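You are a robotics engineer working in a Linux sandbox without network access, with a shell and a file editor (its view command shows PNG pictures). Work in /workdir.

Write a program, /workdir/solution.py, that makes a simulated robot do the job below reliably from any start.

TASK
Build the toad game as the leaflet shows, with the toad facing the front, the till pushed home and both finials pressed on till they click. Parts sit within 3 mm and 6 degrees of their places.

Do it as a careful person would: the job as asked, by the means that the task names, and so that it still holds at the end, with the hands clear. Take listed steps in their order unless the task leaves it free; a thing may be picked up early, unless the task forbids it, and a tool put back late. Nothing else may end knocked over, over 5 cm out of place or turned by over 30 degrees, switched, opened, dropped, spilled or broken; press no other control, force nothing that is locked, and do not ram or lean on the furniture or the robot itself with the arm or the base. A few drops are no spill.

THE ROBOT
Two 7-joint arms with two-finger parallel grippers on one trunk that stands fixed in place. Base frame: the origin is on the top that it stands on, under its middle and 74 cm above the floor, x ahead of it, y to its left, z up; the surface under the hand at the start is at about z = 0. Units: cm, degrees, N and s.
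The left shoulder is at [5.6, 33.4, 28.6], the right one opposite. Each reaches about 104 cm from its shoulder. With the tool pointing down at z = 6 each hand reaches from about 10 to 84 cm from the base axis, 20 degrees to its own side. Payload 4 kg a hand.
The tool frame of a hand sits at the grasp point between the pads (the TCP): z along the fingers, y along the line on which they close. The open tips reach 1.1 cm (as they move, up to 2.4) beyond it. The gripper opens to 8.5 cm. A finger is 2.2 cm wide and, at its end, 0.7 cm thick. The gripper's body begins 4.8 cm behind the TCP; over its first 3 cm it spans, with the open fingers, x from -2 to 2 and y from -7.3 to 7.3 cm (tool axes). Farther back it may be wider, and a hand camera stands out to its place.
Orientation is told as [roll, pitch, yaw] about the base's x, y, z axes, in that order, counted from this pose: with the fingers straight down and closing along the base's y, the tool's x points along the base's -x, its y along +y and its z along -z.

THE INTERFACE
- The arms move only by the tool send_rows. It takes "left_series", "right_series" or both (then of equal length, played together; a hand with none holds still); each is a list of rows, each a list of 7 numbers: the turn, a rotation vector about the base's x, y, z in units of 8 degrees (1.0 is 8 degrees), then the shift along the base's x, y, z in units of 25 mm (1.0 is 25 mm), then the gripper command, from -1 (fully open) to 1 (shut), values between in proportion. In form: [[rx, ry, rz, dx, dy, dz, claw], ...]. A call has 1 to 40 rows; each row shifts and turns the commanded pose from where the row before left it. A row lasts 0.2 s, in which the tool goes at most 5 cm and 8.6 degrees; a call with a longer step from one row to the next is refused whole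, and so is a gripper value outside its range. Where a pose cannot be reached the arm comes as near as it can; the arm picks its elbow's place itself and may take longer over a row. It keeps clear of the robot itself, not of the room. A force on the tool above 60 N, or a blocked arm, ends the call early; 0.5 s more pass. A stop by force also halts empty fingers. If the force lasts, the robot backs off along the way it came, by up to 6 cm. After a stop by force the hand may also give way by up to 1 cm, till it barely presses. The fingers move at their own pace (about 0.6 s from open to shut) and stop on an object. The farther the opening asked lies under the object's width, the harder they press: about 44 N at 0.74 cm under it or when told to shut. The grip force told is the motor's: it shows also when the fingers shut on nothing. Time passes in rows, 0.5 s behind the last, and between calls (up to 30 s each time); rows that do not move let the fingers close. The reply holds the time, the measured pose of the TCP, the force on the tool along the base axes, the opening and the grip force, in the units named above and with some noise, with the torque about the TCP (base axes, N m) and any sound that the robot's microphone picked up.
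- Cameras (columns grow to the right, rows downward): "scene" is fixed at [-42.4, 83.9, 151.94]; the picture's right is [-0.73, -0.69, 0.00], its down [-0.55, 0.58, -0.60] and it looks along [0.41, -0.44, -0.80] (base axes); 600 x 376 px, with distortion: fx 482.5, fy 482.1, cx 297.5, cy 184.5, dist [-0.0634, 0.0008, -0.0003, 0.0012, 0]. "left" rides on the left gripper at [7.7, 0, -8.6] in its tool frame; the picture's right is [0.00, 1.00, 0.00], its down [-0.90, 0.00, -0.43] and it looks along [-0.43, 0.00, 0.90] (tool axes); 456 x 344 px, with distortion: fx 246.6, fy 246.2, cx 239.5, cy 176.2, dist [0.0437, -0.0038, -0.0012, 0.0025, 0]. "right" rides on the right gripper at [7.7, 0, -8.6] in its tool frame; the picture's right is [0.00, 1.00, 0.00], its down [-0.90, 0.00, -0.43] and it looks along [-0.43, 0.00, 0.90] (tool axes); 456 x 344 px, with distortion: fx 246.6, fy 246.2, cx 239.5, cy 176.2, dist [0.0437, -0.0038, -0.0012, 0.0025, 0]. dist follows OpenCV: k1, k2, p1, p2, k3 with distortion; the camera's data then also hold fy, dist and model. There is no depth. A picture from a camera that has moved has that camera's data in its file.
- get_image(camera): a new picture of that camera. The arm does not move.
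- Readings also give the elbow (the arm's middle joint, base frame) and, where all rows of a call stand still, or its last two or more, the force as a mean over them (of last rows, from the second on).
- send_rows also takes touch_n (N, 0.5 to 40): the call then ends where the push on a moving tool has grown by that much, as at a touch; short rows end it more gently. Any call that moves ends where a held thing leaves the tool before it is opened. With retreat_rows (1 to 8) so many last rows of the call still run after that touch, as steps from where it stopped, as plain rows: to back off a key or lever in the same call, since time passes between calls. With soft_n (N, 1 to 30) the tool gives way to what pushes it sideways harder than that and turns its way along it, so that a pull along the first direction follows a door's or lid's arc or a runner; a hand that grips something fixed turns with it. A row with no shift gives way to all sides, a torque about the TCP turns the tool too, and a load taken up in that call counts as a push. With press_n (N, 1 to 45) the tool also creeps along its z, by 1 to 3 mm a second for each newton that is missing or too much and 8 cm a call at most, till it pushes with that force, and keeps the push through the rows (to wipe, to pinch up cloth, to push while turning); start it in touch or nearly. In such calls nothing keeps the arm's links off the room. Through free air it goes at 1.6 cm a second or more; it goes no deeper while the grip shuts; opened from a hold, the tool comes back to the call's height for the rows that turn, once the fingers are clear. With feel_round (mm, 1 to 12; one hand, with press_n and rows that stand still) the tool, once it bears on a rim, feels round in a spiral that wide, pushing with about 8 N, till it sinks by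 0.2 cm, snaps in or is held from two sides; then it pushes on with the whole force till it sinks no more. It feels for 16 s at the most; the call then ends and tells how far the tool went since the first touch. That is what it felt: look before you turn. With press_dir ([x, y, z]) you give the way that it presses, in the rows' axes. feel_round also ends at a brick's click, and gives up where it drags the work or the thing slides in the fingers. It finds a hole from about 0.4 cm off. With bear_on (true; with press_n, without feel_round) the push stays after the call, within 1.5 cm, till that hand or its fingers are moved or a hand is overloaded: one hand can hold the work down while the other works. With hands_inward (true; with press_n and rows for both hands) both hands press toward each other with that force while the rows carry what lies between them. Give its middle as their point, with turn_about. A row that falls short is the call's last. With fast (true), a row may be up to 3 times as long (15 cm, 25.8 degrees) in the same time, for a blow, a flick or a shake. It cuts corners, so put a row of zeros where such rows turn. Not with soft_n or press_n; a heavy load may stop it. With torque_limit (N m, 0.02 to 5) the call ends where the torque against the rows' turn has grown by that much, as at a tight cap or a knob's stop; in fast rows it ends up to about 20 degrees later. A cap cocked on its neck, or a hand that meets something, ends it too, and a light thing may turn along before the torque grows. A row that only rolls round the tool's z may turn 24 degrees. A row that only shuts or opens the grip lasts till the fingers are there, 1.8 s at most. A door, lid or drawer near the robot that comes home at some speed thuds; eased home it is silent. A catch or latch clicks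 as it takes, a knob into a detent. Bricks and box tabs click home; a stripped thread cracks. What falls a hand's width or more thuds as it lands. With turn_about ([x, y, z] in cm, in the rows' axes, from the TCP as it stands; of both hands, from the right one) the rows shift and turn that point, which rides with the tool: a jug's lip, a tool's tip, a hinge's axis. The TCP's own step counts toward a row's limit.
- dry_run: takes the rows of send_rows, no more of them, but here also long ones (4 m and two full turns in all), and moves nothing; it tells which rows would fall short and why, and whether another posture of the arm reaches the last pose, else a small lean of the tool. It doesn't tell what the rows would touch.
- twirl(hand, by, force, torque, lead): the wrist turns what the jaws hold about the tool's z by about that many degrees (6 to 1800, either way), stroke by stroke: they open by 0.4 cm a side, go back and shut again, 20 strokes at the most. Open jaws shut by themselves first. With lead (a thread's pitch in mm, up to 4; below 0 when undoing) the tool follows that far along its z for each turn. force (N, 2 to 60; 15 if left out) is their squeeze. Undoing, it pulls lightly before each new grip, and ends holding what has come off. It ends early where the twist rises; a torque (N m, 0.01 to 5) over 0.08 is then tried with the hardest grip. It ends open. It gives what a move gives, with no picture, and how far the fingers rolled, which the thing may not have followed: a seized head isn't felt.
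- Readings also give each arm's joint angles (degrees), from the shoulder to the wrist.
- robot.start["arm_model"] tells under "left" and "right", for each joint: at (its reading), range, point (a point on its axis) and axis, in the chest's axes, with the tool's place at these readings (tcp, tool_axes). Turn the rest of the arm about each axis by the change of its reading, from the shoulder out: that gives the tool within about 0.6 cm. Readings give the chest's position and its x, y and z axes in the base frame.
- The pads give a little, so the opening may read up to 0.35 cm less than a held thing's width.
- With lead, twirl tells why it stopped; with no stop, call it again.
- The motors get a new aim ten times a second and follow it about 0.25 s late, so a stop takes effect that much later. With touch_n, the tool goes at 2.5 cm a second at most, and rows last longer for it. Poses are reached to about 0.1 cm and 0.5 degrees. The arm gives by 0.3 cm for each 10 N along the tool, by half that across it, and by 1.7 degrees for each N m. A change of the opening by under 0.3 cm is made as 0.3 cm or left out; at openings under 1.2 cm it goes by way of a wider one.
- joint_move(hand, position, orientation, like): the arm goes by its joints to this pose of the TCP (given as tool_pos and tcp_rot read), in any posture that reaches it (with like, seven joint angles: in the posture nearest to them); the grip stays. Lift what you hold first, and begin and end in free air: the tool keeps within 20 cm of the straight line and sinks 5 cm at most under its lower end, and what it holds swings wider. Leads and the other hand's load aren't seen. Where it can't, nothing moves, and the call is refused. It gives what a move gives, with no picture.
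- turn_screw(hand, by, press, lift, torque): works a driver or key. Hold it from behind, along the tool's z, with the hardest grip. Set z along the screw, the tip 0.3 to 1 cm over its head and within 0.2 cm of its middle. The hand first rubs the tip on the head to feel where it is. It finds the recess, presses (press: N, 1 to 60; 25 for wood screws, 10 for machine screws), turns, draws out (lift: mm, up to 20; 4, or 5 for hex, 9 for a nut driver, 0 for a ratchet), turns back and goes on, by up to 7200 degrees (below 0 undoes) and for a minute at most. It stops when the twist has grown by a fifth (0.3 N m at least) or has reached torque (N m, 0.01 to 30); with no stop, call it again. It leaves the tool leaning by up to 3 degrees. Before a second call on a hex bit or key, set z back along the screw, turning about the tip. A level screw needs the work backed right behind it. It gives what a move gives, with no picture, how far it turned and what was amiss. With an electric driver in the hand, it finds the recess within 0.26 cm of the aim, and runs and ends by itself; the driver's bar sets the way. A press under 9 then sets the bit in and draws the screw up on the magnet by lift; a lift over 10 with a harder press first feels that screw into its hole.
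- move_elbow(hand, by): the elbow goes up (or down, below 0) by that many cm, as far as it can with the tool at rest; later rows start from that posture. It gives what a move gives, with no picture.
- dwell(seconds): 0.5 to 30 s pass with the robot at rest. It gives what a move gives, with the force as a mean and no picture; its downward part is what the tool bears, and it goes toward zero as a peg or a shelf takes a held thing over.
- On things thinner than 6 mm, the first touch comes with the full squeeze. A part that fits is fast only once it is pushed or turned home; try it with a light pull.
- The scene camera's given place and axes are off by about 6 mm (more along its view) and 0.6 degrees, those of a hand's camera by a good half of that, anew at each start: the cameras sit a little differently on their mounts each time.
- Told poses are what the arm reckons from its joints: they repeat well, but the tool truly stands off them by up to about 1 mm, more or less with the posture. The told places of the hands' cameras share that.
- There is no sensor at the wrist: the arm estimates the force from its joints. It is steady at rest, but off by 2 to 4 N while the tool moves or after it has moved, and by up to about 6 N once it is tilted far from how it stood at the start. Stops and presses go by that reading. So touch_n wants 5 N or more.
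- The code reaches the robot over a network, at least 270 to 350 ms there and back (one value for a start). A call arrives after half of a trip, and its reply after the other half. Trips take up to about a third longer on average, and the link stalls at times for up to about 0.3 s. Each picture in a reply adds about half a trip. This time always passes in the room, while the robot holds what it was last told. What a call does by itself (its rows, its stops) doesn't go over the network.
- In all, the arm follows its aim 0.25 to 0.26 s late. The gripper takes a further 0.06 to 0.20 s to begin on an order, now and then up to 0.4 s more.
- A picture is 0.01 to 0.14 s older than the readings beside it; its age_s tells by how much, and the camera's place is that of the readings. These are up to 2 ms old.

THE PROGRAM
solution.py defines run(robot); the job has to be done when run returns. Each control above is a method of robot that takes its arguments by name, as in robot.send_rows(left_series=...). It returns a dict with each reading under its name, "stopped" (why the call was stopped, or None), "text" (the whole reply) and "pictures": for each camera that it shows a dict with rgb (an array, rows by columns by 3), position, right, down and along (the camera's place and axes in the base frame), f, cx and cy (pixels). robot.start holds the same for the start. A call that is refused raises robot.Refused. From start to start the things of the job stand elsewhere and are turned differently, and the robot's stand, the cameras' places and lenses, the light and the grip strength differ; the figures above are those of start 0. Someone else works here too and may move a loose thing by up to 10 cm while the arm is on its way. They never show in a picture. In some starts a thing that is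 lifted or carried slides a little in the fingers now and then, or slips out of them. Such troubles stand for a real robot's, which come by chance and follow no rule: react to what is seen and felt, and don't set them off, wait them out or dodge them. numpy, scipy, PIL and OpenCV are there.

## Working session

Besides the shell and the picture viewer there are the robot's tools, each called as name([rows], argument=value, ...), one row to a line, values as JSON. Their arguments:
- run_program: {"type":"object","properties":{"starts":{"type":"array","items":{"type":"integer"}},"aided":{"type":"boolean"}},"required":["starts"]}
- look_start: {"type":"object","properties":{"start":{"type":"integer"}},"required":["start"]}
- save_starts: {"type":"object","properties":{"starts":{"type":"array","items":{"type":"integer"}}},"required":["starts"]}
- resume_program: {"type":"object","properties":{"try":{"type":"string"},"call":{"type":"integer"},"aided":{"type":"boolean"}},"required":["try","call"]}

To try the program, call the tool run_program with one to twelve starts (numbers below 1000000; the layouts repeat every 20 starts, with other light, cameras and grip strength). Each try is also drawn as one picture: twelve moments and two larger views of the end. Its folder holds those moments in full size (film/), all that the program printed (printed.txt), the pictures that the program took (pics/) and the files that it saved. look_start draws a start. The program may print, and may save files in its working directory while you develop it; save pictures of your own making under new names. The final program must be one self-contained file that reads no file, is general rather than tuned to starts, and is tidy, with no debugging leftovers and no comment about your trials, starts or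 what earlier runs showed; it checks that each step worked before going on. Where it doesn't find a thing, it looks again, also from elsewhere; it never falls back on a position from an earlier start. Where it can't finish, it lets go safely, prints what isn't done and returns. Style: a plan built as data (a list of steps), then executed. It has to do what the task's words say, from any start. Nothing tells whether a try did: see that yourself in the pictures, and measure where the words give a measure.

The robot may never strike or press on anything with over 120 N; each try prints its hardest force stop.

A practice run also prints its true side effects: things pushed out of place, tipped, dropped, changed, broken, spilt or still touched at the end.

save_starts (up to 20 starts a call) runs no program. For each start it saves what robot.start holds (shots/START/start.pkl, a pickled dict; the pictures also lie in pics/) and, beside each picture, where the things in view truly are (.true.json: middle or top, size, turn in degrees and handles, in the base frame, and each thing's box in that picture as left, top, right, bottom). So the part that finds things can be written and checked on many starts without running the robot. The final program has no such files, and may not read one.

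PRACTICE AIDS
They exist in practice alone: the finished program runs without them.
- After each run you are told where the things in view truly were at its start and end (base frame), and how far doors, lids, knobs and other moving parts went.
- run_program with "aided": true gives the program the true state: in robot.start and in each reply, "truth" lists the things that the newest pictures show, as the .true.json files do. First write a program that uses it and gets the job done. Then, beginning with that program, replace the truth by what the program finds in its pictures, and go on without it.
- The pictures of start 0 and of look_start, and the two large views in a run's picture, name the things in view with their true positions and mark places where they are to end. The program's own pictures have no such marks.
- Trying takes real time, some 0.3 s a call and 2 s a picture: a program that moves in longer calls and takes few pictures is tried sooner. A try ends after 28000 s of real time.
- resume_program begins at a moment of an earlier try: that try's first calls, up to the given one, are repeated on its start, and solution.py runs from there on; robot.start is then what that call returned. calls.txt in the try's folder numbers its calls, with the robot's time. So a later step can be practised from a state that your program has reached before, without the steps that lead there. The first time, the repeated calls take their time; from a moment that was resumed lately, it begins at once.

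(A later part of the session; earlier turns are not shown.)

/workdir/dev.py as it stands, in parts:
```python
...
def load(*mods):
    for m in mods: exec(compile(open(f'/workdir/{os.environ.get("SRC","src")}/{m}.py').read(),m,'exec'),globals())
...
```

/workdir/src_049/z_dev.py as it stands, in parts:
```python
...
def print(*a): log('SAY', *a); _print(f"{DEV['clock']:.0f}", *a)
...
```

View /workdir/tmp/a.png

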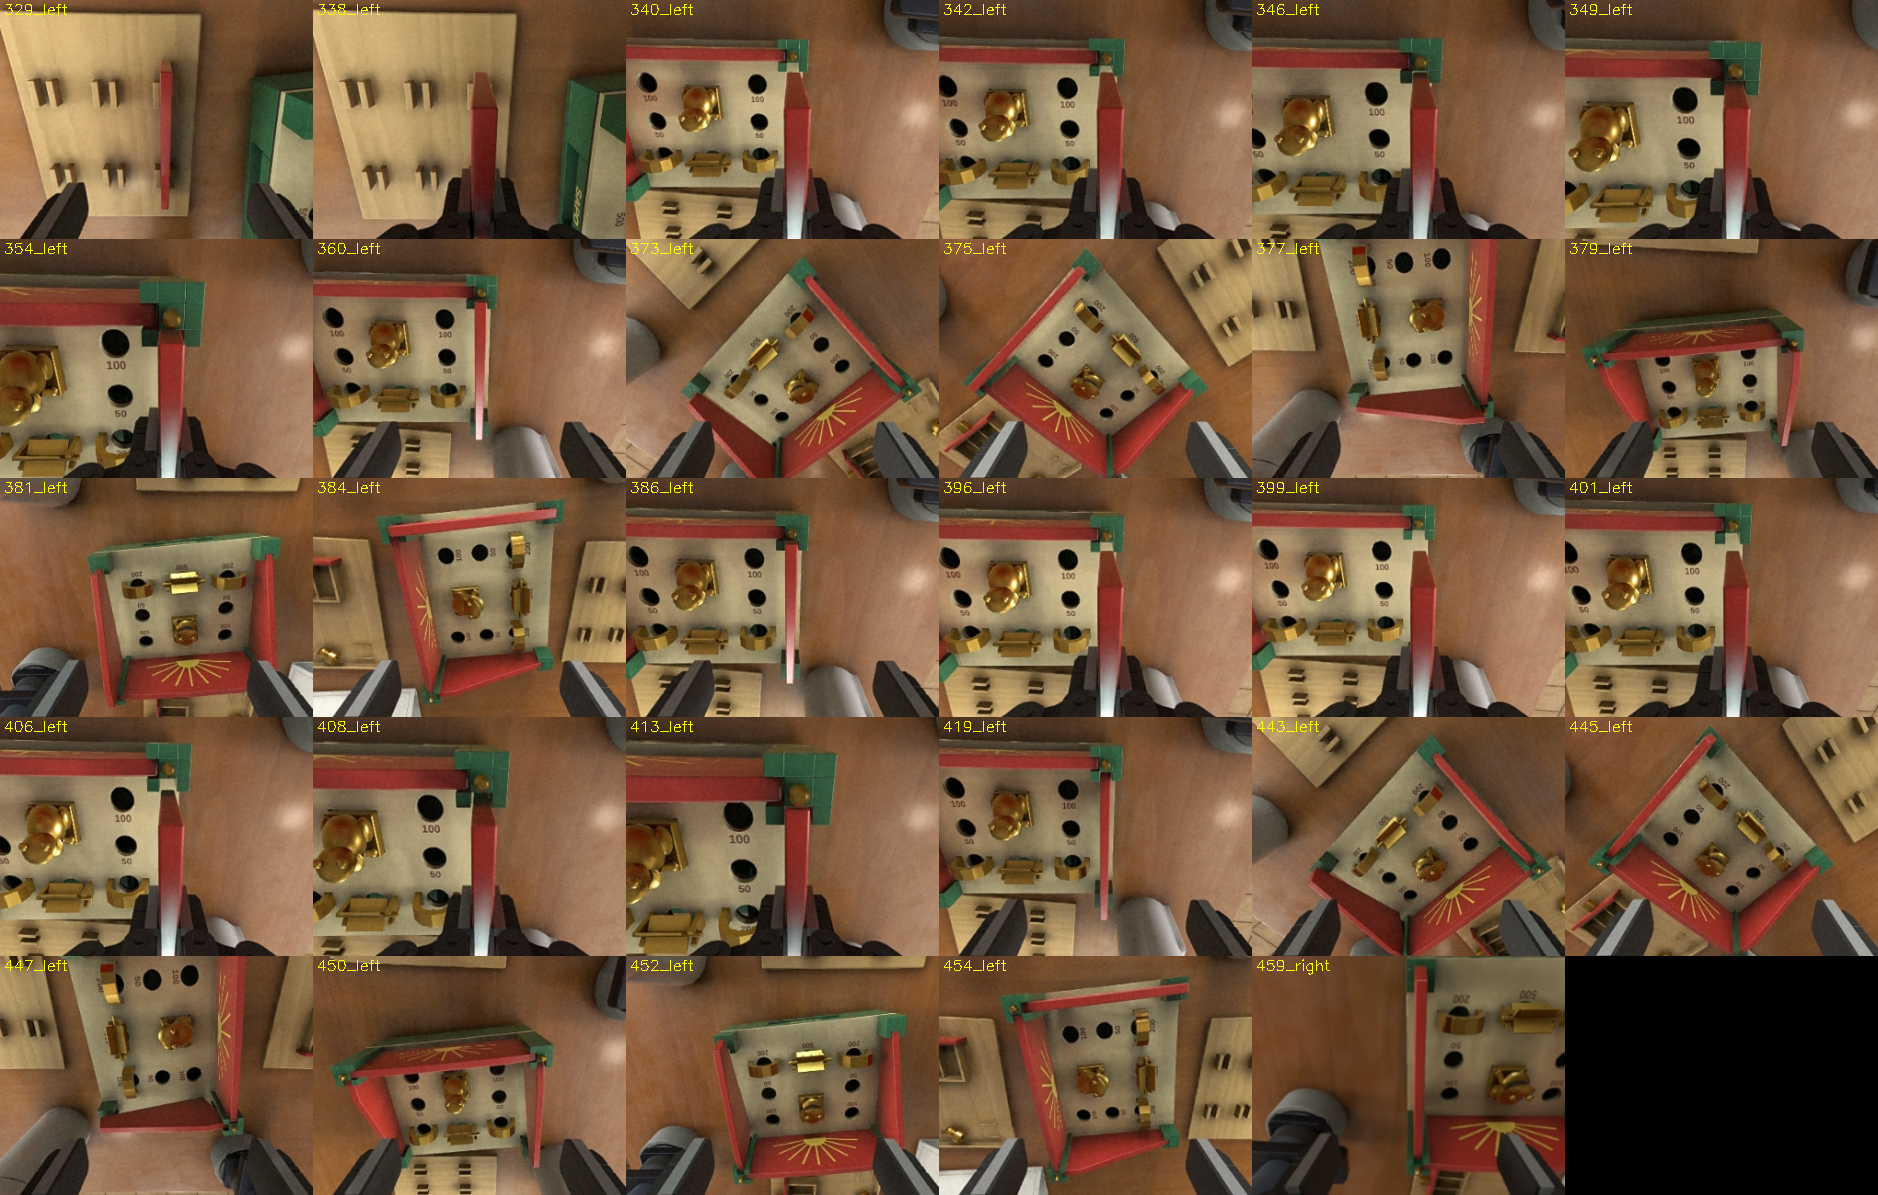

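```bash
cd /workdir && cat > t144.py <<'EOF'
import cv2,numpy as np,json
d='runs/049_start402/pics/'
rows=[['340_left','342_left','346_left','349_left','354_left'],['399_left','401_left','406_left','408_left','413_left'],['576_left','578_left','582_left','584_left','589_left'],['284_left','286_left','290_left','292_left','297_left']]
R=[]
for r in rows:
    ims=[]
    for n in r:
        im=cv2.resize(cv2.imread(d+n+'.png')[40:160,170:310],None,fx=2.6,fy=2.6,interpolation=cv2.INTER_CUBIC); cv2.putText(im,n,(3,14),0,.5,(0,255,255),1); ims.append(im)
        p=json.load(open(d+n+'.json')); print(n,np.round(p['position'],2),np.round(p['along'],3))
    R.append(np.hstack(ims))
cv2.imwrite('tmp/a.png',np.vstack(R))
EOF
python t144.py; grep -n "def follow_wall" -A48 src/d_view.py
```

```text
340_left [15.72  5.71 32.81] [-0.034  0.399 -0.916]
342_left [15.74  5.7  30.36] [-0.035  0.399 -0.916]
346_left [15.81  5.66 27.71] [-0.036  0.398 -0.917]
349_left [15.87  5.34 25.46] [-0.04   0.41  -0.911]
354_left [15.9   5.16 23.32] [-0.04   0.431 -0.901]
399_left [15.85  5.44 32.41] [-0.047  0.45  -0.892]
401_left [15.9   5.31 29.95] [-0.049  0.461 -0.886]
406_left [15.86  5.32 27.26] [-0.046  0.458 -0.888]
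408_left [15.88  5.01 24.94] [-0.05   0.463 -0.885]
413_left [15.96  5.06 22.5 ] [-0.05   0.466 -0.883]
576_left [15.85  5.65 32.83] [-0.04   0.407 -0.913]
578_left [15.84  5.53 30.43] [-0.04   0.407 -0.913]
582_left [15.84  5.64 27.8 ] [-0.04   0.403 -0.914]
584_left [15.85  5.21 25.49] [-0.042  0.426 -0.904]
589_left [15.96  5.17 22.67] [-0.044  0.428 -0.903]
284_left [35.65  7.39 32.61] [-0.042  0.42  -0.907]
286_left [35.6   7.35 30.07] [-0.042  0.42  -0.907]
290_left [35.6   7.47 27.4 ] [-0.043  0.417 -0.908]
292_left [35.64  7.08 25.  ] [-0.045  0.428 -0.903]
297_left [35.63  7.16 22.35] [-0.042  0.426 -0.904]
317:def follow_wall(shape, view, held, pads, blockers):
318-    """A wall's pose in the tool frame, in which it may have slid or pivoted; and how well the view supports it.
319-
320-    The hand sees it edge on, with glare along it. Its seeming width tells a slide from a pivot, and the edges
321-    across it then fix the pose.
322-    """
323-    def moved(values):
324-        return about(pads, shift(values[0], 0, values[1]) @ turn(Y, values[2])) @ held
325-
326-    logs, best = np.log(view.light + 0.05), np.zeros(3)
327-    down, sideways = (length(cv2.Sobel(logs, -1, *order)) for order in ((0, 1), (1, 0)))
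328-    rows, columns = down / (down + 1.2), sideways / (cv2.dilate(sideways, np.ones((1, 7), np.uint8)) + 1)
329-    for weight, spans in ((7, np.s_[-0.6:0.61:0.1, -0.9:3.1:0.15, -12:12.1:0.75]),
330-                          (3, np.s_[-0.12:0.13:0.03, -0.3:0.31:0.025, -1:1.1:0.125])):
331-        points, _, normals, _ = outline(shape, view.tool @ moved(best), view, blockers)
332-        across = np.abs(normals[:, 1]) > 0.7
333-        if np.sum(~across) < 8:
334-            return held, 0
335-        trials = best + np.mgrid[spans].reshape(3, -1).T
336-        pivots = Rotation.from_rotvec(trials[:, 2:] * Y, degrees=True).as_matrix()
337-        places = (apply(held, points) - pads) @ pivots.transpose(0, 2, 1) + pads + (trials[:, :2] @ [X, Z])[:, None]
338-        pixels = view.project(apply(view.tool, places))
339-        flanks = (pixels - 0.85 * normals)[:, ~across]      # blur makes the wall look a little thin
340-        width = np.max([sample(columns, flanks + (side, 0)).mean(1) for side in np.linspace(-1.5, 1.5, 5)], axis=0)
341-        support = weight * width + 0.25 * sample(rows, pixels) @ across
342-        doubt = 0.12 * np.log1p(np.sum((trials * (10, 10, 1)) ** 2, axis=1)) + 3 * trials[:, 0] ** 2
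343-        best = trials[np.argmax(support - doubt)]
344-    return moved(best), support.max() / (weight + 0.25 * across.sum())
345-
346-
347-def follow_till(shape, view, held, pads, blockers):
348-    """The same for the till, whose edges show well enough to be traced from a number of guesses."""
349-    def fit(start, reaches):
350-        def moved(values):
351-            return about(pads, small_motion(values)) @ start
352-
353-        sighting = Sighting(shape, view, lambda values: view.tool @ moved(values), blockers)
354-        found = measure([sighting], (0.15, 0.03, 0.15, 0.1, 1.5, 0.1), reaches)
355-        return moved(found.values), found.support
356-
357-    def merit(found):
358-        pose, support = found
359-        return support - 0.1 * length(apply(pose @ inv(held), pads) - pads) - 0.01 * apart(pose, held)[1]
360-
361-    starts = [about(pads, shift(-slide * view.tool[2, :3]) @ turn(Y, pivot)) @ held
362-              for slide in (0, 0.4, 0.8, 1.4) for pivot in (0, -4, 4, -9, 9, -15, 15)]
363-    return fit(max((fit(start, (5, 2.5)) for start in starts), key=merit)[0], (2.5, 1.5))
364-
365-
```

View /workdir/tmp/a.png

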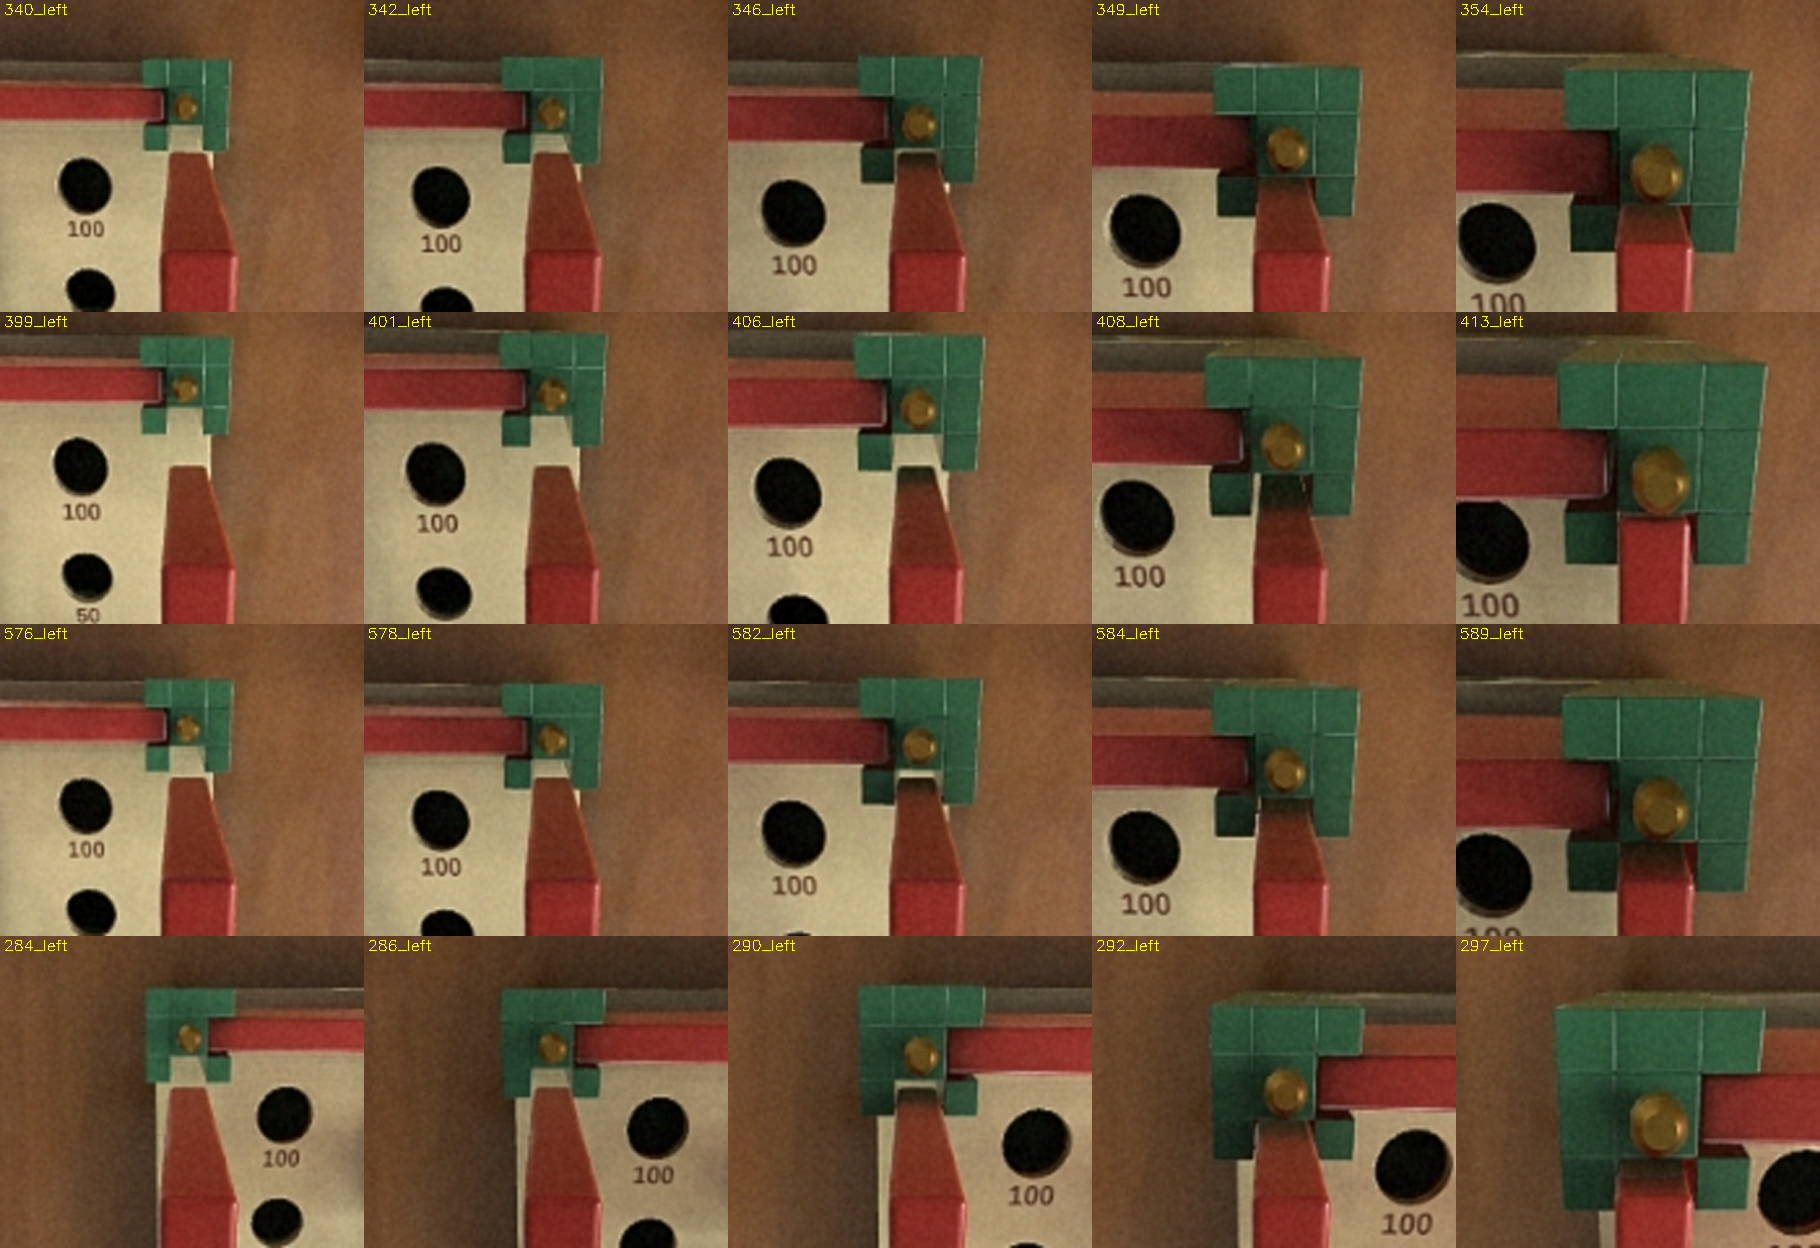

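```bash
cd /workdir && cat > t145.py <<'EOF'
import numpy as np
E={400:"30.1 13.9 175|b 29.4 6.0 11.2 -5|s 20.2 14.7 10.8 -95|s 39.9 13.0 10.8 -95|t 29.9 11.5 9.1 175|m 30.4 18.5 8.8 -6|r 36.4 17.5 8.3 175|r 24.5 18.6 8.3 -5|l 30.6 21.2 2.9 175|f 39.2 5.1 16.6 0|f 19.5 6.9 16.6 0",
401:"37.2 11.1 4|b 36.7 19.1 11.2 4|s 47.0 11.8 10.8 94|s 27.2 10.6 10.8 94|t 37.0 13.6 9.1 4|m 37.4 6.5 8.8 5|r 31.5 6.6 8.3 4|r 43.4 7.4 8.3 3|l 37.6 3.9 2.9 4|f 26.8 18.4 16.6 0|f 46.6 19.6 16.6 0",
402:"24.7 15.4 -174|b 25.5 7.5 11.2 6|s 34.5 16.3 10.8 -84|s 14.8 14.4 10.8 -84|t 24.9 13.0 9.1 -174|m 24.3 20.0 8.8 -175|r 30.2 20.2 8.3 -174|r 18.3 19.0 8.3 -174|l 24.0 22.6 2.9 -174|f 15.6 6.5 16.6 0|f 35.3 8.5 16.6 0",
403:"37.0 8.6 -16|b 39.2 16.3 11.2 -16|s 46.5 6.0 10.8 74|s 27.5 11.3 10.8 74|t 37.6 11.0 9.1 -16|m 35.8 4.2 8.8 165|r 30.1 6.2 8.3 -16|r 41.6 3.0 8.3 -16|l 35.1 1.6 2.9 -16|f 48.6 13.6 16.6 0|f 29.6 18.9 16.6 0",
404:"29.3 4.7 173|b 28.3 -3.1 11.2 173|s 19.5 5.9 10.8 -97|s 39.2 3.5 10.8 -97|t 29.0 2.4 9.1 173|m 29.9 9.4 8.8 -7|r 35.8 8.2 8.3 -7|r 23.9 9.7 8.3 -7",
405:"30.9 6.6 -166|b 32.9 -1.0 11.2 14|s 21.3 4.1 10.8 -76|s 40.5 9.0 10.8 -76|t 31.6 4.3 9.1 -166|m 29.8 11.1 8.8 -166|r 35.7 12.2 8.3 14|r 24.1 9.2 8.3 -166|l 29.1 13.7 2.9 -166|f 42.4 1.4 16.6 0",
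406:"31.9 5.9 178|b 31.7 -2.0 11.2 -2|s 22.1 6.3 10.8 -92|s 41.7 5.6 10.8 -92|t 31.8 3.5 9.1 178|m 32.0 10.5 8.8 -2|r 38.0 9.9 8.3 -2|r 26.1 10.3 8.3 -2|f 21.7 -1.7 16.6 0|f 41.5 -2.4 16.6 0",
407:"33.2 4.6 -153|b 36.8 -2.4 11.2 27|s 24.4 0.1 10.8 -63|s 42.1 9.1 10.8 -63|t 34.3 2.5 9.1 -153|m 31.0 8.7 8.8 28|r 26.0 5.6 8.3 -153|r 36.6 11.1 8.3 -153|f 45.6 2.1 16.6 0",
408:"31.3 6.6 -93|b 39.2 6.2 11.2 87|s 30.8 -3.3 10.8 -3|s 31.9 16.6 10.8 -3|t 33.6 6.5 9.1 -93|m 26.7 6.9 8.8 86|r 27.4 12.9 8.3 -93|r 26.7 0.9 8.3 88|l 24.0 7.1 2.9 -93|f 39.7 16.1 16.6 0|f 38.6 -3.7 16.6 0",
409:"31.9 0.4 4|b 31.4 8.3 11.2 4|s 41.8 1.3 10.8 94|s 22.1 -0.3 10.8 94|t 31.8 2.9 9.1 4|m 32.3 -4.1 8.8 4|r 26.3 -4.2 8.3 -176|r 38.2 -3.2 8.3 4|l 32.6 -6.8 2.9 4|f 41.2 9.1 16.6 0|f 21.4 7.6 16.6 0"}
N=dict(b=(0,7.9,11.2,0,180),s=(9.9,0,10.8,90,360),t=(0,2.45,9.1,0,360),m=(0,-4.6,8.8,0,180),r=(6,-4.2,8.3,0,180),l=(0,-7.3,2.9,0,360),f=(9.9,7.9,16.6,0,1))
for s,e in E.items():
    c,*ps=e.split('|'); x,y,a=map(float,c.split()); r=np.radians(a); R=np.array([[np.cos(r),np.sin(r)],[-np.sin(r),np.cos(r)]]); d=[];t=[]
    for p in ps:
        k,*v=p.split(); v=list(map(float,v)); q=R@(np.array(v[:2])-(x,y)); n=N[k]
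        d.append(np.linalg.norm([abs(q[0])-n[0],q[1]-n[1],v[2]-n[2]])); t.append(abs((v[3]-a-n[3]+n[4]/2)%n[4]-n[4]/2))
    print(s,len(ps),'parts, worst',round(max(d)*10,1),'mm',max(t),'deg')
EOF
python t145.py; cmp solution.py tmp/final_049.py && echo "solution = tested build"; sed -n 1,32p solution.py; grep -n -i -E "trial|start [0-9]|earlier run|debug|todo|pickle|open\(|truth" solution.py
```

```text
400 10 parts, worst 1.4 mm 1.0 deg
401 10 parts, worst 2.3 mm 1.0 deg
402 10 parts, worst 1.4 mm 1.0 deg
403 10 parts, worst 1.6 mm 1.0 deg
404 7 parts, worst 1.4 mm 0.0 deg
405 9 parts, worst 1.3 mm 0.0 deg
406 9 parts, worst 1.1 mm 0.0 deg
407 8 parts, worst 1.1 mm 1.0 deg
408 10 parts, worst 1.5 mm 1.0 deg
409 10 parts, worst 2.1 mm 0.0 deg
solution = tested build
"""Builds the toad game (sapo) with a two-armed robot.

Lengths are in cm, angles in degrees, forces in N; poses are 4 x 4 matrices.
"""
import heapq
import itertools
from collections import Counter, namedtuple
from contextlib import contextmanager, suppress
from dataclasses import dataclass, replace
from functools import cached_property, lru_cache, partial

import cv2
import numpy as np
from scipy.spatial import ConvexHull
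from scipy.spatial.transform import Rotation

# ---------------------------------------------------------------------------
# Poses
# ---------------------------------------------------------------------------

X, Y, Z = np.eye(3)
DOWN = np.diag([-1.0, 1.0, -1.0, 1.0])      # the tool with its fingers straight down
inv = np.linalg.inv


def length(v):
    return np.linalg.norm(v, axis=-1)


def unit(v):
    v = np.asarray(v, float)
    return v / np.maximum(length(v), 1e-12)[..., None]
782:        def misses(trial):
783:            return np.concatenate([((s.view.project(apply(s.placing(trial), t.points)) - t.pixels) * t.normals).sum(1)
842:        trials = best + np.mgrid[spans].reshape(3, -1).T
843:        pivots = Rotation.from_rotvec(trials[:, 2:] * Y, degrees=True).as_matrix()
844:        places = (apply(held, points) - pads) @ pivots.transpose(0, 2, 1) + pads + (trials[:, :2] @ [X, Z])[:, None]
849:        doubt = 0.12 * np.log1p(np.sum((trials * (10, 10, 1)) ** 2, axis=1)) + 3 * trials[:, 0] ** 2
850:        best = trials[np.argmax(support - doubt)]
1007:            trial = matched(nudged(Body(shape, found[number].pose), change), 0.2 * shape.radius)
1008:            found[number] = max(found[number], trial, key=lambda match: match.score)
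```

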